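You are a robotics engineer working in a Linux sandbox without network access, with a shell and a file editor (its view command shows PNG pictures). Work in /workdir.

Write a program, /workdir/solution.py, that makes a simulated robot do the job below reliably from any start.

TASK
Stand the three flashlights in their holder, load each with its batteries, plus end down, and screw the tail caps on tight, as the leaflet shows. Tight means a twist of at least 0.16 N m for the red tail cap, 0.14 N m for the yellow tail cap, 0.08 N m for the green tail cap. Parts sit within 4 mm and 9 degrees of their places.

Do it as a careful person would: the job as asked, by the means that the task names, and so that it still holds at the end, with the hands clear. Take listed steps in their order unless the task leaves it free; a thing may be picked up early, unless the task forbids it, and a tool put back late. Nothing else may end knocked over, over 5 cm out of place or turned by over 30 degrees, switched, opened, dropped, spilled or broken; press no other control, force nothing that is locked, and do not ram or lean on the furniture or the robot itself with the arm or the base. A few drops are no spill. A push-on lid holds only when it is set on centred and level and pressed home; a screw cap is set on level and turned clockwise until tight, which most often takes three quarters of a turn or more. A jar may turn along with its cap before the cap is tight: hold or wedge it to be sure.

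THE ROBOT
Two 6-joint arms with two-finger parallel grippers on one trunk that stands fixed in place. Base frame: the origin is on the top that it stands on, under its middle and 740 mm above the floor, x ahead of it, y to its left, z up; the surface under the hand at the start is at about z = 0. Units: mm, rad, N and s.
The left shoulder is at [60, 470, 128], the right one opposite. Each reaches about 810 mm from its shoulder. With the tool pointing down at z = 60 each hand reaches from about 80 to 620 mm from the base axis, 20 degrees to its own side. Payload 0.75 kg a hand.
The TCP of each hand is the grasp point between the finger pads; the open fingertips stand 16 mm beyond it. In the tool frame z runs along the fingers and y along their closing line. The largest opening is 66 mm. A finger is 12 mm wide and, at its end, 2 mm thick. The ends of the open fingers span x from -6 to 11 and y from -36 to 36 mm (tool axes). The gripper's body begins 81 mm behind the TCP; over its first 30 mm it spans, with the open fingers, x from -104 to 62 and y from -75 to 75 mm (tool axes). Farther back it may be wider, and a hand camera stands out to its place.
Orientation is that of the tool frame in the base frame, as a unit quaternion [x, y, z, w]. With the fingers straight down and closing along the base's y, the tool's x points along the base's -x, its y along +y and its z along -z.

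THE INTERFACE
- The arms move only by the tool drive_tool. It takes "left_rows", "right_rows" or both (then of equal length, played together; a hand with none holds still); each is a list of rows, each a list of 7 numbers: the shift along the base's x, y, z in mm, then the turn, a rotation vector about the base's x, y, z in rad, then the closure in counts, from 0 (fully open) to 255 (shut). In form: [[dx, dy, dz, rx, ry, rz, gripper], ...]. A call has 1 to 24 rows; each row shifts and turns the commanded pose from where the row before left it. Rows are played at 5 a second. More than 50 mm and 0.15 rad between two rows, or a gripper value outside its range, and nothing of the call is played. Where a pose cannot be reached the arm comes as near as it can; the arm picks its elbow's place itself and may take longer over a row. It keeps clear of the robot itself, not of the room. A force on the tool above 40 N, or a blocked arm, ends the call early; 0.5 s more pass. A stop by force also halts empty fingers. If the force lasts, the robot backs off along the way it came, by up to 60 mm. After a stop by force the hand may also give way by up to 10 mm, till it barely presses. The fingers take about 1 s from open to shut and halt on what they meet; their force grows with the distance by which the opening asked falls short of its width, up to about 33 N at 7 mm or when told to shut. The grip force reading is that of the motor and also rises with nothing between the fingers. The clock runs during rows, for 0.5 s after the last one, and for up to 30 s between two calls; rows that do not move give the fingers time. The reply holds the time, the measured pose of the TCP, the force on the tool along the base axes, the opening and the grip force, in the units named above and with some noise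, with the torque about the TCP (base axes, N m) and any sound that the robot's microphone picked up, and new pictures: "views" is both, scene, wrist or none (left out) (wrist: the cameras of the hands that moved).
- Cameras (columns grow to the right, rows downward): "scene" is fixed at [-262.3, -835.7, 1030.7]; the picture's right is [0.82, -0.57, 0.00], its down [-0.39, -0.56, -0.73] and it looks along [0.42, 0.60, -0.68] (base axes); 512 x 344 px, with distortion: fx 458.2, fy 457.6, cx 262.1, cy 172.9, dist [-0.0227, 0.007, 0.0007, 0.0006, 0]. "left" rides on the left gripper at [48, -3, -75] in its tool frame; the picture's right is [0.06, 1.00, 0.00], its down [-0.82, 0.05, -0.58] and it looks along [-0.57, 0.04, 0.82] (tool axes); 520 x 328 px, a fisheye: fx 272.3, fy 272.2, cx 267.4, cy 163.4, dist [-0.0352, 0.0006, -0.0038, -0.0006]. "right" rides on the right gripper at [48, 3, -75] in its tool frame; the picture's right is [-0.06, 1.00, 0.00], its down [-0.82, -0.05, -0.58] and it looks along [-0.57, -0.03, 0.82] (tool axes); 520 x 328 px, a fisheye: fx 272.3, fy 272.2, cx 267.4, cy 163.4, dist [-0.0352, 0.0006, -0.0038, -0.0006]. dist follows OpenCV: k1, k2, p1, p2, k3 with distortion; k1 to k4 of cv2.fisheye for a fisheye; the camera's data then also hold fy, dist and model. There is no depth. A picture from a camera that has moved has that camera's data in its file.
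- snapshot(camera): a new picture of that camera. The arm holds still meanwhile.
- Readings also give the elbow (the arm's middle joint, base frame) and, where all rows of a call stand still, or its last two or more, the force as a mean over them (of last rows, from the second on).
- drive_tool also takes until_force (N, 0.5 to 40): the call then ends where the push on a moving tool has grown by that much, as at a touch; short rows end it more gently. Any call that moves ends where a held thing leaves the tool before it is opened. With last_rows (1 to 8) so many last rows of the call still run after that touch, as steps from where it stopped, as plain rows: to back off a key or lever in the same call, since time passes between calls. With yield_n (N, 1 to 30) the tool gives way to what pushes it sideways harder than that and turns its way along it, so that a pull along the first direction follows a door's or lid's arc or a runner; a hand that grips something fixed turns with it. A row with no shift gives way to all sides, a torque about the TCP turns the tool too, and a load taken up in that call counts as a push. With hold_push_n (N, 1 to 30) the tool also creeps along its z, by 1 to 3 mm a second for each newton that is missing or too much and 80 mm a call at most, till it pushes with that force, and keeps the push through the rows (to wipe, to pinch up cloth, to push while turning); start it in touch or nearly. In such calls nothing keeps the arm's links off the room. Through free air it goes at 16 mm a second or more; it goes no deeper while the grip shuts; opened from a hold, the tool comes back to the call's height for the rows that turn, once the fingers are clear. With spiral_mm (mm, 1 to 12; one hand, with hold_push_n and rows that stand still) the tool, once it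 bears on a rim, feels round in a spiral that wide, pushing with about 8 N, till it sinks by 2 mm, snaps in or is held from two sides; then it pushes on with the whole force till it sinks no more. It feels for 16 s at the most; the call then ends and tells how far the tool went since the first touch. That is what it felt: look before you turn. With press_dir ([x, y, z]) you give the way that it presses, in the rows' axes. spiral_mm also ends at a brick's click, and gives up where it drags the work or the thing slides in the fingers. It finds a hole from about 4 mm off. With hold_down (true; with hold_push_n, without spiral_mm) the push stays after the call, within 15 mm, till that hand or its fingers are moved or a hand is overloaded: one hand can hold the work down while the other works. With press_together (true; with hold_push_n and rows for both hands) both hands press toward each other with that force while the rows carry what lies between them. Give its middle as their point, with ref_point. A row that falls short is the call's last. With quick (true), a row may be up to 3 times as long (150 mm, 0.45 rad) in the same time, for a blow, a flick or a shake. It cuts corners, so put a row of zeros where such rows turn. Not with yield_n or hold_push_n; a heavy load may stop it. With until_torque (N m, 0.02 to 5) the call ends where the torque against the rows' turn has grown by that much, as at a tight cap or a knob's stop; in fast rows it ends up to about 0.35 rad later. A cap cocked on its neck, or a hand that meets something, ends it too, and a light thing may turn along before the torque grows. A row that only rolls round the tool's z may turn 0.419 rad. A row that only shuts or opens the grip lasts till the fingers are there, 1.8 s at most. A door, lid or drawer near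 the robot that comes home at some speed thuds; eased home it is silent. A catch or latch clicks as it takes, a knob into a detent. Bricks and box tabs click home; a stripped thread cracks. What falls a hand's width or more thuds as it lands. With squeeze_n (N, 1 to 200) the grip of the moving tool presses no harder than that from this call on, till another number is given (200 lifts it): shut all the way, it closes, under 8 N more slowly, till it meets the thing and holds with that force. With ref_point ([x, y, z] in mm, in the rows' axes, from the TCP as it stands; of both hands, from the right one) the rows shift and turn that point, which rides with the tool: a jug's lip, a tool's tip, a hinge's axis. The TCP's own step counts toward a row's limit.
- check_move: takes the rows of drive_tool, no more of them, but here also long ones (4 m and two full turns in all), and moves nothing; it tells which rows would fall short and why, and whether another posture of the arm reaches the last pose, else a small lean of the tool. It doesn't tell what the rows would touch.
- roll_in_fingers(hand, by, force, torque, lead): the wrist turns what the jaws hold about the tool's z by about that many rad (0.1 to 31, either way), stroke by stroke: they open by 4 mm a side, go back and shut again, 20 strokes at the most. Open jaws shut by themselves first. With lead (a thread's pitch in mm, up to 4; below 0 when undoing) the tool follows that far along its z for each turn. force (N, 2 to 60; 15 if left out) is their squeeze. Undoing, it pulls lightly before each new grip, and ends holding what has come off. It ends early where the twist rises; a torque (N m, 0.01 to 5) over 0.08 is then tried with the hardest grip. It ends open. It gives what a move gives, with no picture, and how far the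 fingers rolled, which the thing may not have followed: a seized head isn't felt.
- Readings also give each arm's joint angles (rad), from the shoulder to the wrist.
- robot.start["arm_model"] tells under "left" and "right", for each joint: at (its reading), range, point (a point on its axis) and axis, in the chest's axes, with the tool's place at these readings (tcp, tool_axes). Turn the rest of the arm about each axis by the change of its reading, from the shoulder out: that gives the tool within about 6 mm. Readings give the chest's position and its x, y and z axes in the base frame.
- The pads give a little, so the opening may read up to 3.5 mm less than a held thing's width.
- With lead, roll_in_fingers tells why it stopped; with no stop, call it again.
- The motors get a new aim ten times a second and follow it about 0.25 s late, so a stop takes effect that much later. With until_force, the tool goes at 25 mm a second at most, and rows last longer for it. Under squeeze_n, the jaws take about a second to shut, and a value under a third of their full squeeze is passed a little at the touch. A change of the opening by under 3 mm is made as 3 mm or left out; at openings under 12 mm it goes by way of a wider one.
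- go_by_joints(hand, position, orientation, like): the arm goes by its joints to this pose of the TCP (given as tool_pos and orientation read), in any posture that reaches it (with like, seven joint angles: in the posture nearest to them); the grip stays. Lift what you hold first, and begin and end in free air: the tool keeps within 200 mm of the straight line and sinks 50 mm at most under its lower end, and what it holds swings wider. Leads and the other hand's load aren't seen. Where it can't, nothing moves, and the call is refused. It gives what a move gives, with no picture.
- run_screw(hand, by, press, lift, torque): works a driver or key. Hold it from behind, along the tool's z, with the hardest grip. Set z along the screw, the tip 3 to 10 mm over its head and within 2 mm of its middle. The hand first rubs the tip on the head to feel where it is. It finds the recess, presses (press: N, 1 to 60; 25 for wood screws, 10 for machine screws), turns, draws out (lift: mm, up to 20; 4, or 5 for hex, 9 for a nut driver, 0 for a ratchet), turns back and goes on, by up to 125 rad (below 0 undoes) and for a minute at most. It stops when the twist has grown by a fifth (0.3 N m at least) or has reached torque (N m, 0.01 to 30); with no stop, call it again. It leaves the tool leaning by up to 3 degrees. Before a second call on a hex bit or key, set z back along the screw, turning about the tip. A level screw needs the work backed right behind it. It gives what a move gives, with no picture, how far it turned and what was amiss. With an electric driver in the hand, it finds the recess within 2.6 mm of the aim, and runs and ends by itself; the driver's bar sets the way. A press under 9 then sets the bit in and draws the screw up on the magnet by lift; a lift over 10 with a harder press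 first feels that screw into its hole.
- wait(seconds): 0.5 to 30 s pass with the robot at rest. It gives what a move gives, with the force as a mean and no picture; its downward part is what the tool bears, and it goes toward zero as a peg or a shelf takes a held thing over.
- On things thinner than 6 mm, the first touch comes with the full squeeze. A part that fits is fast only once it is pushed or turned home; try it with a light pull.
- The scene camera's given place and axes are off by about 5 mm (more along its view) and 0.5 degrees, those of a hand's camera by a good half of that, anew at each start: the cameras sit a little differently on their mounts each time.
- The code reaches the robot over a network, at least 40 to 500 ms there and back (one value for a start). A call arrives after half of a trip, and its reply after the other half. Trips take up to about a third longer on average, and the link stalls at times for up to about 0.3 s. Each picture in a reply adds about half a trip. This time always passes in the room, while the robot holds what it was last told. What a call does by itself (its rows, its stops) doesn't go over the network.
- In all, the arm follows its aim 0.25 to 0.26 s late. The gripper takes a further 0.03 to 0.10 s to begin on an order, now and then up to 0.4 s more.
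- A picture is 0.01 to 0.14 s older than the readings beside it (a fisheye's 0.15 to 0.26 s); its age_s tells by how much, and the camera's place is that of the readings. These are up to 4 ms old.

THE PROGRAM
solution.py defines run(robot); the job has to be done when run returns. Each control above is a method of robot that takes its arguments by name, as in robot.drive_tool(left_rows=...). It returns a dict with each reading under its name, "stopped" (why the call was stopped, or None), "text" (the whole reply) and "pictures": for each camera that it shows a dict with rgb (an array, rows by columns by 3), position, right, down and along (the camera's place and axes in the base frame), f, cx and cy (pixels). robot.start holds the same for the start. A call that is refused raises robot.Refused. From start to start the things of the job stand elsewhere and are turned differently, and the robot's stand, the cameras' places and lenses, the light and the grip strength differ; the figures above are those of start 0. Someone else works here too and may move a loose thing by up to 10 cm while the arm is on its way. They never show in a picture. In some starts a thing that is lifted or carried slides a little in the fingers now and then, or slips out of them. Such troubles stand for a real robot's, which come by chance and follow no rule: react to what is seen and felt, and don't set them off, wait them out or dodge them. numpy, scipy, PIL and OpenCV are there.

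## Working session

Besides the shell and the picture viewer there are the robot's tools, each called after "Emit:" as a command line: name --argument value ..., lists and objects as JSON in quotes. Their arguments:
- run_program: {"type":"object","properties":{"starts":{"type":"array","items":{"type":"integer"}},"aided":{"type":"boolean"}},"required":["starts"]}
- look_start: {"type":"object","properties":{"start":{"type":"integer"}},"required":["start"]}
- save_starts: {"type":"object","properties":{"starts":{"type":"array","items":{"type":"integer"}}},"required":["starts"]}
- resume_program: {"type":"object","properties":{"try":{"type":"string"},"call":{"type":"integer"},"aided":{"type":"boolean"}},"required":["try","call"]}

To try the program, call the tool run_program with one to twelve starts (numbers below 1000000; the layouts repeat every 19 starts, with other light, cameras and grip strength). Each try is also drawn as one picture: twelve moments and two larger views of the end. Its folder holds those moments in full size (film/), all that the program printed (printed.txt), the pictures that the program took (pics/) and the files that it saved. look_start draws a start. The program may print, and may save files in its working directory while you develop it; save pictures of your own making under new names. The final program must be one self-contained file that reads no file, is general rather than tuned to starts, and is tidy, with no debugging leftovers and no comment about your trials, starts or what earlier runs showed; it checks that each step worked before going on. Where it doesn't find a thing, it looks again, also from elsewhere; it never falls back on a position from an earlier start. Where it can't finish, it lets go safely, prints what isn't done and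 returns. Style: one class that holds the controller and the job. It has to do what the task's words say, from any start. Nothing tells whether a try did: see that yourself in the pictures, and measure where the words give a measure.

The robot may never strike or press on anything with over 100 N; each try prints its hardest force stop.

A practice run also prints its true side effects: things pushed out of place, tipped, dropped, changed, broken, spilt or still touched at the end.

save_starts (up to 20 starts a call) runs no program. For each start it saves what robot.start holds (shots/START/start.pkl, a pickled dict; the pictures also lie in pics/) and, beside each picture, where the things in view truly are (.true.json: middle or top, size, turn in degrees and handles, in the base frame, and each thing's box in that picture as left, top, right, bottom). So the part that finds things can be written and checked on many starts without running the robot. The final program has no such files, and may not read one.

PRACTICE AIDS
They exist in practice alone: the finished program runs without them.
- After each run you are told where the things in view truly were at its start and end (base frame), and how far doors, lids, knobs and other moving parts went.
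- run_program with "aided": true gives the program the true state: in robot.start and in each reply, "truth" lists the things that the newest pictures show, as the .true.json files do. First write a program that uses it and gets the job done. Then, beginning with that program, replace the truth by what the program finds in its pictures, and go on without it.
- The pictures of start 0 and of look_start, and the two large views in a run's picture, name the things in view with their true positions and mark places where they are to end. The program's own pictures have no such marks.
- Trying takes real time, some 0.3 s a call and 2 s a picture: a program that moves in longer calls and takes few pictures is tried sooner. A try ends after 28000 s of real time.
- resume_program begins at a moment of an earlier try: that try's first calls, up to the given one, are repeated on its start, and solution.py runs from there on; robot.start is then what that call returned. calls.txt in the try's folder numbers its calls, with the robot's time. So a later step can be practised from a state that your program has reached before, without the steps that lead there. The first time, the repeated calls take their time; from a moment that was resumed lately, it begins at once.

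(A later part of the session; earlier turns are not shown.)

```bash
cd /workdir && ls -la . dev runs && cat dev/base.py && cat dev/vis.py
```

```text
.:
total 60
drwxr-xr-x  8 agent agent  4096 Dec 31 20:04 .
drwxr-xr-x 22 root  root   4096 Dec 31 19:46 ..
drwxr-xr-x  2 agent agent  4096 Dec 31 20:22 dev
drwxr-xr-x  2 agent agent  4096 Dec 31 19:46 pics
drwxr-xr-x 10 agent agent  4096 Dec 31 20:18 runs
drwxr-xr-x 22 agent agent  4096 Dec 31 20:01 shots
-rw-r--r--  1 agent agent 25329 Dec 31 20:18 solution.py
drwxr-xr-x  3 agent agent  4096 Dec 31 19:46 start0
drwxr-xr-x  2 agent agent  4096 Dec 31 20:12 v

dev:
total 780
drwxr-xr-x 2 agent agent   4096 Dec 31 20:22 .
drwxr-xr-x 8 agent agent   4096 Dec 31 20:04 ..
-rw-r--r-- 1 agent agent   7431 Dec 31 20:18 arm.py
-rw-r--r-- 1 agent agent   4679 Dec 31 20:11 base.py
-rw-r--r-- 1 agent agent   1405 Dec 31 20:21 c1.py
-rw-r--r-- 1 agent agent   2521 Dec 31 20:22 c2.py
-rw-r--r-- 1 agent agent 718172 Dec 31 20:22 cal.pkl
-rw-r--r-- 1 agent agent   3972 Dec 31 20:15 dv.py
-rw-r--r-- 1 agent agent    933 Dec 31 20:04 e1.py
-rw-r--r-- 1 agent agent   1301 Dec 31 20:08 e2.py
-rw-r--r-- 1 agent agent   1924 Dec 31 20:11 e3.py
-rw-r--r-- 1 agent agent   2295 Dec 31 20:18 e4.py
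-rw-r--r-- 1 agent agent     42 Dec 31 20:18 head.py
-rw-r--r-- 1 agent agent   1721 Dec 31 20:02 lay.py
-rw-r--r-- 1 agent agent    864 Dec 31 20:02 sheet.py
-rw-r--r-- 1 agent agent  10882 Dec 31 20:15 vis.py

runs:
total 40
drwxr-xr-x 10 agent agent 4096 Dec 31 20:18 .
drwxr-xr-x  8 agent agent 4096 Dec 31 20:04 ..
drwxr-xr-x  3 agent agent 4096 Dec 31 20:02 002_start1
drwxr-xr-x  4 agent agent 4096 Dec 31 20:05 003_start0
drwxr-xr-x  4 agent agent 4096 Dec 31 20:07 004_start0
drwxr-xr-x  4 agent agent 4096 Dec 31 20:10 005_start0
drwxr-xr-x  4 agent agent 4096 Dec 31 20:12 006_start0
drwxr-xr-x  4 agent agent 4096 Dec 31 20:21 007_start10
drwxr-xr-x  4 agent agent 4096 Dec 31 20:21 007_start5
drwxr-xr-x  4 agent agent 4096 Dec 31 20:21 007_start8
import numpy as np, cv2, pickle, time
from scipy.spatial.transform import Rotation as Rot
SIDE={'left':1.0,'right':-1.0}
Z=np.array([0.,0,1])
def rx(a): c,s=np.cos(a),np.sin(a); return np.array([[1,0,0],[0,c,-s],[0,s,c]])
def ry(a): c,s=np.cos(a),np.sin(a); return np.array([[c,0,s],[0,1,0],[-s,0,c]])
def rz(a): c,s=np.cos(a),np.sin(a); return np.array([[c,-s,0],[s,c,0],[0,0,1]])
def rv(v): return Rot.from_rotvec(v).as_matrix()
def lg(R): return Rot.from_matrix(R).as_rotvec()
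C=np.array([[0,0,1.],[0,1,0],[-1,0,0]])
def canon(hand,j):
    s=-SIDE[hand]
    return np.array([s*j[0],j[1],j[3],s*j[4],j[5],s*j[6]])
def uncanon(hand,q):
    s=-SIDE[hand]
    return [s*q[0],q[1],0.0,q[2],s*q[3],q[4],s*q[5]]
LO=np.array([-3.054,-1.815,0.035,-3.054,-1.833,-3.054]); HI=np.array([3.054,1.222,3.107,3.054,2.199,3.054])
def fk(hand,q):
    sh=np.array([60,470*SIDE[hand],128.])
    A=rz(q[0]); el=sh+A@ry(q[1])@np.array([59.55,0,300])
    B=A@ry(q[1]+q[2]-np.pi/2); wr=el+300*B[:,0]
    R=B@rx(q[3])@ry(q[4])@rx(q[5])@C
    return wr+199.7*R[:,2],R
def ik(hand,p,R):
    sh=np.array([60,470*SIDE[hand],128.]); w=p-199.7*R[:,2]-sh
    q0=np.arctan2(w[1],w[0]); r=np.hypot(w[0],w[1]); d=np.hypot(r,w[2]); a=np.hypot(59.55,300); b=300
    if d>a+b-0.5 or d<100: return []
    up=np.arctan2(r,w[2])-np.arccos((a*a+d*d-b*b)/(2*a*d))
    q1=up-np.arctan2(59.55,300)
    f=np.array([r-a*np.sin(up),w[2]-a*np.cos(up)]); pit=np.arctan2(-f[1],f[0]); q2=pit-q1+np.pi/2
    M=(rz(q0)@ry(pit)).T@R@C.T
    out=[]
    for s in(1,-1):
        q4=s*np.arccos(np.clip(M[0,0],-1,1))
        q3=np.arctan2(s*M[1,0],-s*M[2,0]); q5=np.arctan2(s*M[0,1],s*M[0,2])
        q=np.array([q0,q1,q2,q3,q4,q5])
        if np.all(q>LO)and np.all(q<HI): out.append(q)
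    return out
def tool(az,tilt=0,roll=0):
    """fingers lean by tilt toward azimuth az; roll 0: camera on the lower/near side"""
    return rz(az)@ry(np.pi/2-tilt)@rx(roll)@C
class X:
    def __init__(s,robot):
        s.r=robot; s.last=robot.start; s.log=[('start',{},robot.start)]
        s.cmd={h:s.pose(h) for h in SIDE}; s.grip={h:0 for h in SIDE}
    def pose(s,h): return np.array(s.last[h+'_tool_pos'],float),Rot.from_quat(s.last[h+'_orientation']).as_matrix()
    def q(s,h): return canon(h,s.last[h+'_joint angles'])
    def call(s,name,tag=None,**k):
        r=getattr(s.r,name)(**k)
        if 'left_tool_pos' in r: s.last=r
        s.log.append((name,dict(k,tag=tag,cmd={h:(v[0].copy(),v[1].copy()) for h,v in s.cmd.items()}),r)); return r
    def rows(s,h,poses,grip=None,tag=None,still=0,**k):
        if grip is not None: s.grip[h]=grip
        rows=[]; p0,R0=s.cmd[h]
        for p,R in poses:
            rows.append([*map(float,p-p0),*map(float,lg(R@R0.T)),s.grip[h]]); p0,R0=p,R
        rows+= [[0,0,0,0,0,0,s.grip[h]]]*still
        s.cmd[h]=(p0,R0)
        for i in range(0,len(rows),24):
            kk=dict(k)
            if i+24<len(rows): kk.pop('views',None)
            r=s.call('drive_tool',tag,**{h+'_rows':rows[i:i+24]},**kk)
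            if r['stopped']: print('STOP',tag,r['stopped']); break
        return r
    def line(s,h,p,R=None,step=40,ang=0.12,**k):
        p0,R0=s.cmd[h]; p=np.array(p,float); R=R0 if R is None else R; w=lg(R@R0.T)
        n=int(max(1,np.ceil(np.linalg.norm(p-p0)/step),np.ceil(np.linalg.norm(w)/ang)))
        return s.rows(h,[(p0+(p-p0)*i/n,rv(w*i/n)@R0) for i in range(1,n+1)],**k)
    def joint(s,h,p,R,**k):
        p=np.array(p,float)
        q0=min(ik(h,*s.cmd[h]),key=lambda q:np.abs(q-s.q(h)).sum()); sol=ik(h,p,R)
        if not sol: print('no ik',h,p); return None
        q1=min(sol,key=lambda q:np.abs(q-q0).sum())
        for n in range(1,200):
            P=[fk(h,q0+(q1-q0)*i/n) for i in range(n+1)]
            if all(np.linalg.norm(a[0]-b[0])<45 and np.linalg.norm(lg(a[1]@b[1].T))<0.14 for a,b in zip(P,P[1:])): break
        return s.rows(h,P[1:],**k)
    def snap(s,h,tag=None): return s.call('snapshot',tag,camera=h)
    def save(s): pickle.dump(s.log,open('log.pkl','wb'))
def look(target,az,tilt,dist,roll=0):
    """TCP pose whose camera sees target 15 deg off tool z at distance dist"""
    R=tool(az,tilt,roll); d=R@np.array([-np.sin(0.3),0,np.cos(0.3)])
    return np.array(target,float)-dist*d-R@np.array([48,0,-75.]),R
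def show(ims,name='v/a.png',cols=2,f=1.5):
    ims=[cv2.resize(np.ascontiguousarray(i),None,fx=f,fy=f,interpolation=cv2.INTER_CUBIC) for i in ims]
    h=max(i.shape[0] for i in ims); w=max(i.shape[1] for i in ims)
    ims=[np.pad(i,((0,h-i.shape[0]),(0,w-i.shape[1]),(0,0))) for i in ims]
    while len(ims)%cols: ims.append(ims[0]*0)
    cv2.imwrite(name,np.vstack([np.hstack(ims[i:i+cols]) for i in range(0,len(ims),cols)])[...,::-1])
import numpy as np, cv2
from types import SimpleNamespace as Bag
from scipy.spatial.transform import Rotation

RED, YELLOW, GREEN, BLUE, BLACK, SLATE, PALE, OTHER = range(8)


def frame(R=np.eye(3), p=(0, 0, 0)):
    T = np.eye(4)
    T[:3, :3], T[:3, 3] = R, p
    return T


def inverse(T):
    return frame(T[:3, :3].T, -T[:3, :3].T @ T[:3, 3])


def apply(T, points):
    return points @ T[:3, :3].T + T[:3, 3]


def nudge(d):
    """The rigid motion of a shift d[:3] and a rotation vector d[3:]."""
    return frame(Rotation.from_rotvec(d[3:]).as_matrix(), d[:3])


def ramp(x, low, high):
    return np.clip((x - low) / (high - low), 0, 1)


def project(lens, P):
    r = np.hypot(P[..., 0], P[..., 1]) + 1e-9
    k = lens.dist
    if lens.fisheye:
        t = np.minimum(np.arctan2(r, P[..., 2]), 1.4)
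        s = t * (1 + t**2 * (k[0] + t**2 * (k[1] + t**2 * (k[2] + t**2 * k[3])))) / r
    else:
        t = np.minimum(r / np.maximum(P[..., 2], 1e-6), 1.5)
        s = t * (1 + t**2 * (k[0] + t**2 * k[1])) / r
    return P[..., :2] * s[..., None] * lens.f + lens.c


def unproject(lens, uv):
    xy = (uv - lens.c) / lens.f
    d = np.linalg.norm(xy, axis=-1) + 1e-9
    k = lens.dist if lens.fisheye else [lens.dist[0], lens.dist[1], 0, 0]
    t = d
    for _ in range(6):
        t = np.minimum(d / (1 + t**2 * (k[0] + t**2 * (k[1] + t**2 * (k[2] + t**2 * k[3])))), 1.5)
    if not lens.fisheye:
        t = np.arctan(t)
    return np.concatenate([xy * (np.sin(t) / d)[..., None], np.cos(t)[..., None]], -1)


def read_picture(picture):
    """A picture with its lens, its nominal pose and a likeness map for each material."""
    rgb = cv2.GaussianBlur(picture["rgb"].astype(np.float32), (0, 0), 0.6)
    r, g, b = np.moveaxis((rgb + 5) / (rgb + 5).sum(2, keepdims=True), 2, 0)
    value = rgb.max(2)
    tint = np.hypot(r - 0.34, b - 0.325)
    like = np.stack([
        ramp(g, 0.305, 0.265) * ramp(r, 0.39, 0.46),
        ramp(b, 0.185, 0.135) * ramp(g, 0.27, 0.31) * ramp(r - g, -0.03, 0.02),
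        ramp(g - np.maximum(r, b), 0.03, 0.09),
        ramp(b - r, 0.06, 0.15) * ramp(b - g, 0.03, 0.08),
        ramp(value, 85, 50) * ramp(tint, 0.16, 0.09),
        ramp(value, 170, 130) * ramp(tint, 0.085, 0.05),
        ramp(value, 60, 110) * ramp(tint, 0.10, 0.06)], 0).astype(np.float32)
    lens = Bag(f=np.array([picture["f"], picture.get("fy", picture["f"])]),
               c=np.array([picture["cx"], picture["cy"]]), dist=np.array(picture["dist"], float),
               fisheye=picture["model"] == "fisheye")
    axes = np.column_stack([picture["right"], picture["down"], picture["along"]])
    pose = frame(Rotation.from_matrix(axes).as_matrix(), picture["position"])
    return Bag(rgb=rgb, like=like, lens=lens, pose=pose, clear=np.ones(rgb.shape[:2], np.float32))


def sample(image, uv):
    flat = uv.reshape(-1, 2).astype(np.float32)
    pad = -len(flat) % 256
    grid = np.concatenate([flat, np.zeros((pad, 2), np.float32)]).reshape(-1, 256, 2)
    out = cv2.remap(image, grid, None, cv2.INTER_LINEAR, borderMode=cv2.BORDER_CONSTANT)
    return out.reshape(-1, *image.shape[2:])[:len(flat)].reshape(*uv.shape[:-1], *image.shape[2:])


def outline(sides, size, centre):
    """Corners of a regular polygon with this distance from middle to side, or of a rectangle."""
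    if sides == 4:
        return centre + np.array(size) * [[1, 1], [-1, 1], [-1, -1], [1, -1]]
    a = (np.arange(sides) + 0.5) * 2 * np.pi / sides
    return centre + size / np.cos(np.pi / sides) * np.column_stack([np.cos(a), np.sin(a)])


def walls(low, high):
    """Outward planes (normal, offset) between two rings of corners."""
    n = np.cross(np.roll(low, -1, 0) - low, high - low)
    n /= np.linalg.norm(n, axis=1, keepdims=True)
    return np.column_stack([n, (n * low).sum(1)])


def solid(material, sides, z0, z1, size0, size1=None, centre=(0, 0), bore=None):
    """An upright prism or cone (sides 0: round), with the points of its edges."""
    centre, size1 = np.array(centre, float), size0 if size1 is None else size1

    def ring(size, z):
        xy = outline(sides or 40, size, centre)
        return np.column_stack([xy, np.full(len(xy), z)])

    def lines(a, b, count):
        t = (np.arange(count)[:, None, None] + 0.5) / count
        return (a + t * (b - a)).reshape(-1, 3), np.tile(b - a, (count, 1))

    low, high = ring(size0, z0), ring(size1, z1)
    rings = [low, high] + ([ring(bore[0], z0), ring(bore[1], z1)] if bore else [])
    edges = [lines(r, np.roll(r, -1, 0), {0: 1, 4: 20, 6: 7}[sides]) for r in rings]
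    if sides == 6:
        edges.append(lines(low, high, 4))
    return Bag(material=material, sides=sides, z=(z0, z1), size=(size0, size1), centre=centre,
               planes=np.vstack([walls(low, high), [0, 0, -1, -z0], [0, 0, 1, z1]]),
               bore=walls(rings[2], rings[3]) if bore else None,
               points=np.vstack([e[0] for e in edges]), tangents=np.vstack([e[1] for e in edges]))


def span(planes, eye, rays):
    """Where rays from eye enter and leave a convex body."""
    slope = rays @ planes[:, :3].T
    t = (planes[:, 3] - planes[:, :3] @ eye) / np.where(np.abs(slope) < 1e-9, 1e-9, slope)
    return np.where(slope < 0, t, -1e9).max(1), np.where(slope >= 0, t, 1e9).min(1)


def cast(bodies, rays):
    """Depth, material and body index along camera rays; bodies are (parts, pose in the camera)."""
    depth, material, owner = np.full(len(rays), 1e9), np.full(len(rays), OTHER), np.full(len(rays), -1)
    for index, (parts, T) in enumerate(bodies):
        eye, local = inverse(T)[:3, 3], rays @ T[:3, :3]
        for part in parts:
            enter, leave = span(part.planes, eye, local)
            if part.bore is not None:
                a, b = span(part.bore, eye, local)
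                enter = np.where((a <= enter) & (enter < b), b, enter)
            hit = (enter < leave) & (enter > 0) & (enter < depth)
            depth[hit], material[hit], owner[hit] = enter[hit], part.material, index
    return depth, material, owner


def edge_points(parts, eye):
    """Points and tangents of all edges of a body, and of its round parts' outlines seen from eye."""
    points, tangents = [p.points for p in parts], [p.tangents for p in parts]
    for p in parts:
        if p.sides == 0 and p.z[1] - p.z[0] > 3:
            d, slope = eye[:2] - p.centre, (p.size[1] - p.size[0]) / (p.z[1] - p.z[0])
            half = np.arccos(np.clip((p.size[0] + slope * (eye[2] - p.z[0])) / np.hypot(*d), -1, 1))
            count = 4 if p.z[1] - p.z[0] < 9 else 10 if p.z[1] - p.z[0] < 32 else 26
            t = (np.arange(count)[:, None] + 0.5) / count
            for a in np.arctan2(d[1], d[0]) + np.array([half, -half]):
                low, high = (np.array([*(p.centre + s * np.array([np.cos(a), np.sin(a)])), z])
                             for s, z in zip(p.size, p.z))
                points.append(low + t * (high - low))
                tangents.append(np.tile(high - low, (count, 1)))
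    return np.vstack(points), np.vstack(tangents)


def contour(view, bodies, index):
    """The visible edges of one body that part two materials, with normals from the first to the second."""
    parts, T = bodies[index]
    points, tangents = edge_points(parts, inverse(T)[:3, 3])
    P = apply(T, points)
    uv = project(view.lens, P)
    d = project(view.lens, apply(T, points + 0.01 * tangents)) - uv
    normal = d[:, ::-1] * [1, -1] / (np.linalg.norm(d, axis=1, keepdims=True) + 1e-12)
    keep = np.flatnonzero((sample(view.clear, uv) > 0.99) & (P[:, 2] > 5))
    uv, normal, far = uv[keep], normal[keep], np.linalg.norm(P[keep], axis=1)
    steps = np.array([-2.0, -0.5, 0.5, 2.0])[:, None, None]
    depth, material, owner = (a.reshape(4, -1) for a in
                              cast(bodies, unproject(view.lens, uv + steps * normal).reshape(-1, 3)))
    swap = np.where((owner[1] == index) & (owner[2] == index), material[1] > material[2], owner[2] == index)
    good = ((material[1] != material[2]) & (material[0] == material[1]) & (material[2] == material[3])
            & (depth[1:3].min(0) > far - 4 - far / 25) & (owner[1:3] == index).any(0))
    inner, outer = np.where(swap, material[2], material[1]), np.where(swap, material[1], material[2])
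    good &= ~((inner == BLACK) & (outer == SLATE) | (inner == SLATE) & (outer == BLACK))
    normal = np.where(swap[:, None], -normal, normal)
    return Bag(which=keep[good], points=points[keep[good]], uv=uv[good], normal=normal[good],
               inner=inner[good], outer=outer[good])


def likeness(view, materials, uv):
    """How well the picture at uv (first axis: one row for each material given) shows those materials."""
    out = np.zeros(uv.shape[:-1], np.float32)
    for m in np.unique(materials):
        if m != OTHER:
            out[materials == m] = sample(view.like[m], uv[materials == m])
    return out


def best_shift(view, edge, reach):
    """The shift in pixels that lays a contour best on the picture, and its score."""
    step = slice(None, None, max(1, len(edge.uv) // 120))
    axis = np.arange(-reach, reach + 1, 2.0)
    shifts = np.stack(np.meshgrid(axis, axis), -1).reshape(-1, 2)
    uv, n, inner = edge.uv[step, None] + shifts, edge.normal[step, None], edge.inner[step]
    weight = np.where(inner <= BLUE, 1.0, 0.4)
    score = weight @ (likeness(view, inner, uv - 2 * n) - likeness(view, inner, uv + 2 * n)) / weight.sum()
    best = np.argmax(score - 0.05 * np.linalg.norm(shifts, axis=1) / reach)
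    return shifts[best], score[best]


def find_edges(view, edge, reach):
    """For each contour point, the offset along its normal to the edge in the picture, and its quality."""
    s = np.arange(-reach - 3, reach + 3.1, 0.5)
    uv = edge.uv[:, None] + s[:, None] * edge.normal[:, None]
    along = edge.normal[:, None, ::-1] * [1, -1]
    rgb = (sample(view.rgb, uv) + sample(view.rgb, uv + along) + sample(view.rgb, uv - along)) / 3
    inner, outer = likeness(view, edge.inner, uv), likeness(view, edge.outer, uv)
    mid = np.arange(5, len(s) - 5)
    fits = np.minimum(inner[:, mid - 4], 1) * (1 - 0.85 * inner[:, mid + 4])
    fits *= np.where(edge.outer[:, None] == OTHER, 1, 0.4 + 0.6 * outer[:, mid + 4])
    clear = sample(view.clear, uv)
    fits *= (clear[:, mid - 4] > 0.99) & (clear[:, mid + 4] > 0.99)
    slope = np.zeros(uv.shape[:2])
    slope[:, 1:-1] = np.linalg.norm(rgb[:, 2:] - rgb[:, :-2], axis=2)
    peak = (slope[:, mid] >= slope[:, mid - 1]) & (slope[:, mid] > slope[:, mid + 1])
    quality = peak * fits * ramp(slope[:, mid], 2, 14)
    best = np.argmax(quality * (slope[:, mid] + 1e-6)**0.3 * (1 - 0.4 * (s[mid] / (reach + 0.5))**2), 1)
    rows, k = np.arange(len(best)), mid[best]
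    a, b, c = slope[rows, k - 1], slope[rows, k], slope[rows, k + 1]
    return s[k] + np.clip(0.25 * (a - c) / np.minimum(a - 2 * b + c, -1e-6), -0.5, 0.5), quality[rows, best]
```

```bash
cd /workdir && cat dev/arm.py && cat dev/dv.py && cat dev/c1.py && cat dev/lay.py
```

```text
SHOULDER = {"left": np.array([60.0, 470, 128]), "right": np.array([60.0, -470, 128])}
MIRROR = {"left": np.array([-1, 1, 1, -1, 1, -1.0]), "right": np.ones(6)}
UPPER_ARM, FOREARM, HAND = np.array([59.55, 0, 300]), 300.0, 199.7
TOOL_AXES = np.array([[0, 0, 1.0], [0, 1, 0], [-1, 0, 0]])
Q_LOW = np.array([-2.9, -1.72, 0.42, -2.93, 0.16, -2.95])
Q_HIGH = np.array([2.9, 1.16, 2.98, 2.93, 2.13, 2.95])
UP = np.array([0.0, 0, 1])


def turn(axis, angle):
    """Rotation matrices about x (0), y (1) or z (2), for one angle or many."""
    angle = np.asarray(angle, float)
    R = np.zeros(angle.shape + (3, 3))
    i, j = (axis + 1) % 3, (axis + 2) % 3
    R[..., axis, axis] = 1
    R[..., i, i] = R[..., j, j] = np.cos(angle)
    R[..., j, i], R[..., i, j] = np.sin(angle), -np.sin(angle)
    return R


def chain(hand, q):
    """Elbow, wrist, tool point, and the axes of base, forearm, wrist and tool, for one or many postures."""
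    q = np.asarray(q, float)
    base = turn(2, q[..., 0])
    elbow = SHOULDER[hand] + base @ turn(1, q[..., 1]) @ UPPER_ARM
    forearm = base @ turn(1, q[..., 1] + q[..., 2] - np.pi / 2) @ turn(0, q[..., 3])
    wrist = elbow + FOREARM * forearm[..., 0]
    tool = forearm @ turn(1, q[..., 4]) @ turn(0, q[..., 5]) @ TOOL_AXES
    return Bag(elbow=elbow, wrist=wrist, tcp=wrist + HAND * tool[..., 2], base=base, forearm=forearm, tool=tool)


def forward(hand, q):
    links = chain(hand, q)
    return frame(links.tool, links.tcp)


def backward(hand, T, slack=0.0):
    """The elbow-up posture that puts the tool at T, or None."""
    w = T[:3, 3] - HAND * T[:3, 2] - SHOULDER[hand]
    out, far, upper = np.hypot(w[0], w[1]), np.linalg.norm(w), np.linalg.norm(UPPER_ARM)
    if not 60 < far < upper + FOREARM:
        return None
    lean = np.arctan2(out, w[2]) - np.arccos((upper**2 + far**2 - FOREARM**2) / (2 * upper * far))
    pitch = np.arctan2(upper * np.cos(lean) - w[2], out - upper * np.sin(lean))
    swing, lift = np.arctan2(w[1], w[0]), lean - np.arctan2(UPPER_ARM[0], UPPER_ARM[2])
    M = (turn(2, swing) @ turn(1, pitch)).T @ T[:3, :3] @ TOOL_AXES.T
    q = np.array([swing, lift, pitch - lift + np.pi / 2, np.arctan2(M[1, 0], -M[2, 0]),
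                  np.arccos(np.clip(M[0, 0], -1, 1)), np.arctan2(M[0, 1], M[0, 2])])
    return q if np.all(q > Q_LOW - slack) and np.all(q < Q_HIGH + slack) else None


def aim(heading, tilt=0.0, roll=0.0):
    """Tool axes with the fingers leaning by tilt toward heading; at roll 0 the camera is behind them."""
    return turn(2, heading) @ turn(1, np.pi / 2 - tilt) @ turn(0, roll) @ TOOL_AXES


def hand_balls(opening):
    """Balls (x, y, z, radius) in the tool frame that cover the gripper; the fingers come first."""
    finger = [(-2, 13, 3), (7, 13, 3), (-3, 3, 5), (8, 3, 5), (-6, -12, 8), (11, -12, 8), (-11, -30, 11),
              (2, -30, 11), (16, -30, 11), (-19, -52, 14), (2, -52, 14), (24, -52, 14), (-14, -72, 13), (19, -72, 13)]
    balls = [(x, side * (opening / 2 + 0.85 * r), z, r) for x, z, r in finger for side in (-1, 1)]
    balls += [(x, y, -95, 17) for x in (-14, 14) for y in (-60, -30, 0, 30, 60)]
    return np.array(balls + [(45, -14, -96, 19), (45, 14, -96, 19), (46, 0, -77, 12), (-80, 0, -104, 31),
                             (-45, 0, -120, 24), (0, 0, -130, 38), (0, 0, -165, 35), (0, 0, -200, 37)], float)


def arm_balls(hand, q, on_tool):
    """Middles (postures, balls, 3) and radii of the balls of a hand and its arm."""
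    links = chain(hand, np.atleast_2d(q))
    t = np.linspace(0, 1, 8, endpoint=False)[:, None]
    fore = links.elbow[:, None] + t * (links.wrist - links.elbow)[:, None]
    upper = links.elbow[:, None] + t[1:6] * (SHOULDER[hand] - links.elbow)[:, None]
    tool = links.tcp[:, None] + on_tool[:, :3] @ links.tool.transpose(0, 2, 1)
    return np.concatenate([tool, fore, upper], 1), np.concatenate([on_tool[:, 3], [36] * 8, [48] * 5])


def clearance(hand, q, on_tool, world):
    """For each posture, the least gap between the arm with its load and the world."""
    P, radius = arm_balls(hand, q, on_tool)
    gap = P[..., 2] - world.floor
    x, y, r, top = world.posts.T
    side, above = np.hypot(P[..., :1] - x, P[..., 1:2] - y) - r, P[..., 2:] - top
    gap = np.minimum(gap, (np.hypot(np.maximum(side, 0), np.maximum(above, 0))
                           + np.minimum(np.maximum(side, above), 0)).min(-1))
    for T, half in world.boxes:
        d = np.abs(apply(inverse(T), P)) - half
        gap = np.minimum(gap, np.linalg.norm(np.maximum(d, 0), axis=-1) + np.minimum(d.max(-1), 0))
    B = world.balls[:, :3]
    d2 = (P**2).sum(-1)[..., None] - 2 * P @ B.T + (B**2).sum(1)
    gap = np.minimum(gap, (np.sqrt(np.maximum(d2, 0)) - world.balls[:, 3]).min(-1))
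    column = np.linalg.norm(P[:, :len(on_tool)] - np.clip(P[:, :len(on_tool)], SHOULDER[hand] * [1, 1, 0],
                                                         SHOULDER[hand] + 60 * UP), axis=-1) - 75
    gap[:, :len(on_tool)] = np.minimum(gap[:, :len(on_tool)], column)
    return (gap - radius).min(1)


def find_path(hand, start, goal, on_tool, world, upright=None, rng=None):
    """Postures from start to goal that keep clear of the world, or None."""
    weights = np.array([450, 400, 300, 170, 200, 90.0])
    ends = np.array([start, goal])
    end_gap = clearance(hand, ends, on_tool, world)

    def fine(q, margin):
        away = np.linalg.norm((q[:, None] - ends) * weights, axis=2)
        good = clearance(hand, q, on_tool, world) >= np.minimum(margin, (end_gap - 1.5 + 0.12 * away).min(1))
        if upright is not None:
            good &= chain(hand, q).tool[:, 2] @ upright[0] > np.cos(upright[1])
        return good

    def free(a, b, margin):
        return fine(np.linspace(a, b, 2 + int(np.linalg.norm((b - a) * weights) / 14)), margin).all()

    for margin, count, spread in ((30, 160, 0.8), (22, 260, 1.0), (14, 400, 1.3), (8, 500, 1.3)):
        if free(start, goal, margin):
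            return ends
        t = np.clip(rng.uniform(-0.25, 1.25, (3 * count, 1)), 0, 1)
        noise = rng.normal(size=(3 * count, 6)) * [0.25, 0.3, 0.3, 0.1, 0.15, 0.4] - [0, 0.2, 0, 0, 0, 0]
        noise *= spread * rng.uniform(0.15, 1.3, (3 * count, 1))
        noise[:, 4] -= (noise[:, 1] + noise[:, 2]) * (1.0 if upright else rng.uniform(0.3, 1, 3 * count))
        nodes = np.clip(start + t * (goal - start) + noise, Q_LOW, Q_HIGH)
        nodes = np.vstack([ends, nodes[fine(nodes, margin)][:count]])
        cost = np.linalg.norm((nodes[:, None] - nodes) * weights, axis=2)
        cost, checked = cost + cost**2 / 1500 + 30, set()
        for _ in range(250):
            before = dijkstra(cost, indices=0, return_predecessors=True)[1]
            route = [1]
            while route[-1] > 0:
                route.append(before[route[-1]])
            if route[-1] < 0:
                break
            for a, b in zip(route, route[1:]):
                if (a, b) not in checked and not free(nodes[a], nodes[b], margin):
                    cost[a, b] = cost[b, a] = 0
                    break
                checked.add((a, b))
            else:
                path, rest = [start], list(nodes[route[-2::-1]])
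                while rest:
                    k = next(k for k in range(len(rest) - 1, -1, -1) if k == 0 or free(path[-1], rest[k], margin))
                    path, rest = path + [rest[k]], rest[k + 1:]
    return None
import sys; sys.path.insert(0,'/workdir/dev')
from base import *
from vis import *
from scipy.optimize import least_squares
np.set_printoptions(suppress=True,linewidth=200,precision=2)
def views(run):
    L=pickle.load(open(f'/workdir/runs/{run}/log.pkl','rb')); out=[]; last=L[0][2]
    for n,k,r in L:
        if 'left_tool_pos' in r: last=r
        if n=='snapshot':
            h=k['camera']
            if h=='scene': continue
            p=r['pictures'][h]; v=read_picture(p); v.raw=p['rgb']; v.hand=h; v.tag=k['tag']; v.last=last; v.q=canon(h,last[h+'_joint angles']); v.truth=r.get('truth'); v.cmd=k['cmd'][h]
            m=np.ones(v.rgb.shape[:2],np.uint8); m[:3]=0; m[-3:]=0; m[:,:3]=0; m[:,-3:]=0
            yy,xx=np.mgrid[:328,:520]; m[np.hypot(xx-267,yy-163)>255]=0
            cv2.fillPoly(m,[np.array([(0,150),(185,92),(190,140),(125,328),(0,328)]),np.array([(520,155),(340,95),(340,140),(400,328),(520,328)])],0)
            v.clear=m.astype(np.float32); out.append(v)
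    return out
def draw(v,edges,f=3,offs=None):
    im=cv2.resize(v.raw,None,fx=f,fy=f,interpolation=cv2.INTER_CUBIC)
    for i,e in enumerate(edges):
        for j,u in enumerate(e.uv):
            c=(0,255,255)
            if offs is not None:
                o,q=offs[i]; c=(0,255,0) if q[j]>0.2 and abs(o[j])<0.7 else (255,0,255)
            cv2.circle(im,tuple(np.round(((u+0.5)*f-0.5)*16).astype(int)),14,c,-1,cv2.LINE_AA,4)
    return im
def flat(x,y,yaw,z=0): return frame(rz(np.radians(yaw)),[x,y,z])
def bundle(V,model,p0,sig,sched=(10,8,6,4,3,2,2),coarse=True,csig=(10,10,10,.06,.06,.06)):
    """model(p) -> list of (parts, world pose); fits p and the cameras (v.T)"""
    p0=np.array(p0,float); p=p0.copy(); n=len(p); sig=np.array(sig,float)
    for v in V:
        if not hasattr(v,'d'): v.d=np.zeros(6)
    def bodies(v,M,d): Ti=inverse(v.pose@nudge(d)); return [(a,Ti@T) for a,T in M]
    if coarse:
        M=model(p)
        for v in V:
            B=bodies(v,M,v.d); E=[contour(v,B,i) for i in range(len(B))]
            e=Bag(**{k:np.concatenate([getattr(x,k) for x in E]) for k in('uv','normal','inner')})
            s,_=best_shift(v,e,36); c=e.uv.mean(0); a,b=unproject(v.lens,np.array([c,c+s])); v.d[3:]+=np.cross(b,a)
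    for reach in sched:
        M=model(p); obs=[]
        for v in V:
            B=bodies(v,M,v.d); o=[]
            for i in range(len(B)):
                e=contour(v,B,i)
                if len(e.uv)<3: continue
                off,q=find_edges(v,e,reach); o.append((i,e,off,q))
            obs.append(o)
        def res(v,o,M,d):
            B=bodies(v,M,d); r=[np.zeros(0)]
            for i,e,off,q in o:
                pts=edge_points(B[i][0],inverse(B[i][1])[:3,3])[0][e.which]
                r.append(((project(v.lens,apply(B[i][1],pts))-e.uv)*e.normal).sum(1)-off)
            return np.concatenate(r)
        Ms=[model(p+0.01*np.eye(n)[k]) for k in range(n)]
        Js=[]
        for j,(v,o) in enumerate(zip(V,obs)):
            r=res(v,o,M,v.d); J=np.zeros((len(r),n+6*len(V)))
            for k in range(n): J[:,k]=(res(v,o,Ms[k],v.d)-r)/0.01
            for k in range(6): h=1e-2 if k<3 else 1e-5; J[:,n+6*j+k]=(res(v,o,M,v.d+h*np.eye(6)[k])-r)/h
            Js.append((J,r,np.concatenate([np.zeros(0)]+[q for *_,q in o])))
        J,r,q=(np.concatenate(a) for a in zip(*Js))
        x0=np.concatenate([p-p0]+[v.d for v in V]); pr=1/np.concatenate([sig]+[csig]*len(V))**2
        dx=np.zeros(len(x0))
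        for it in range(8):
            w=q*(q>0.1)/(1+((r+J@dx)/(reach/4))**2)**2/0.5**2
            A=J.T@(w[:,None]*J)+np.diag(pr); dx=-np.linalg.solve(A,J.T@(w*r)+pr*x0)
        p+=dx[:n]
        for j,v in enumerate(V): v.d=v.d+dx[n+6*j:n+6*j+6]; v.T=v.pose@nudge(v.d); v.obs=obs[j]
    rr=(r+J@dx)[q>0.2]; print('n',len(r),'good',len(rr),'mad',np.median(np.abs(rr)).round(3))
    return p,np.sqrt(np.diag(np.linalg.inv(A)))[:n]
def drawv(v,f=1.6): return draw(v,[o[1] for o in v.obs],f,[(o[2],o[3]) for o in v.obs])
import sys; sys.path.insert(0,'/workdir/dev')
from dv import *
def hmodel(p):
    z0,z1,zc,ch,y,wall,sx,sy=p[:8]
    parts=[solid(SLATE,4,z0,z1,(130+sx,50+sy))]
    for i,m in enumerate((RED,YELLOW,GREEN)):
        x,b=p[8+2*i:10+2*i]
        parts+=[solid(m,6,z1,28-zc,b+wall,centre=(x,y),bore=(b,b)),solid(m,6,28-zc,28,b+wall,centre=(x,y),bore=(b,b+ch))]
    return parts
p0=[2.7,9.7,1.6,1.7,4.5,3.9,0,0, -85,26.9,5.5,22.8,88.5,15.6]
if __name__=='__main__':
  out={}
  for s in (8,5,10):
    V=[v for v in views(f'007_start{s}') if v.tag=='cal']
    pos=[tuple([*t['centre'][:2],t['yaw']]) for v in V for t in v.truth if 'holder' in t['name']]
    print([(i,a) for i,a in enumerate(pos) if i==0 or a!=pos[i-1]],len(pos))
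    for hp in set(pos):
        W=[v for v,a in zip(V,pos) if a==hp]; H=flat(*hp); M=[(hmodel(p0),H)]
        for v in W: bundle.__defaults__; 
        import io,contextlib
        with contextlib.redirect_stdout(io.StringIO()):
            for v in W: bundle([v],lambda _:M,[],[],sched=(10,8,6,4,3,2))
        good=[v for v in W if v.obs and np.mean((v.obs[0][3]>0.2)&(np.abs(v.obs[0][2])<0.8))>0.6]
        print(len(W),len(good))
        p,sg=bundle(good,lambda p:[(hmodel(p),H)],p0,[3,3,2,.3,3,3,.2,.2]+[3]*6,sched=(2,2),coarse=False); print(p)
        for v in good: out.setdefault((s,v.hand),[]).append((v.q,v.pose,v.T,hp,v.last))
  pickle.dump(out,open('dev/cal.pkl','wb'))
import pickle, numpy as np, cv2, json, glob
def truth(s):
    T={}
    L=[]
    for c in ['scene','left','right']:
        for t in json.load(open(f'shots/{s}/pics/000_{c}.true.json'))['things']:
            k=(t['name'],tuple(t['centre']))
            if k not in T: T[k]=t
    return list(T.values())
if __name__=='__main__':
  tiles=[]
  for s in range(20):
    im=np.full((300,480,3),255,np.uint8)
    P=lambda x,y:(int(240-y*0.4),int(280-x*0.4))
    for t in truth(s):
        n=t['name']; c=t['centre']; sz=t['size']; a=np.radians(t['yaw'])
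        col=(0,0,255) if 'red' in n else (0,180,220) if 'yellow' in n else (0,160,0) if 'green' in n else (255,0,0) if 'cell' in n else (90,90,90)
        R=np.array([[np.cos(a),-np.sin(a)],[np.sin(a),np.cos(a)]])
        if 'cell' in n: sz=[sz[0],sz[2]]
        pts=np.array([P(*(np.array(c[:2])+R@np.array([i*sz[0]/2,j*sz[1]/2]))) for i,j in[(-1,-1),(1,-1),(1,1),(-1,1)]])
        if 'cap' in n: cv2.circle(im,P(*c[:2]),int(sz[0]*0.2),col,1)
        elif n.endswith('flashlight'): cv2.circle(im,P(*c[:2]),int(sz[0]*0.2),col,-1)
        else: cv2.polylines(im,[pts],True,col,1)
        if 'holder' in n: cv2.line(im,P(*c[:2]),P(*(np.array(c[:2])+R@[130,0])),(0,160,0),2)
    for y in(470,-470): cv2.circle(im,P(60,y),20,(0,0,0),2)
    cv2.circle(im,P(0,0),10,(0,0,0),2)
    cv2.putText(im,str(s),(5,20),0,0.7,(0,0,0),2); cv2.rectangle(im,(0,0),(479,299),(0,0,0),1)
    tiles.append(im)
    print(s,'; '.join(f"{t['name'].replace('flashlight','F')} {int(t['centre'][0])},{int(t['centre'][1])},{int(t['yaw'])}" for t in sorted(truth(s),key=lambda t:t['name']) if 'cell' not in t['name']))
  cv2.imwrite('v/lay.png',np.vstack([np.hstack(tiles[i*4:i*4+4]) for i in range(5)]))
```

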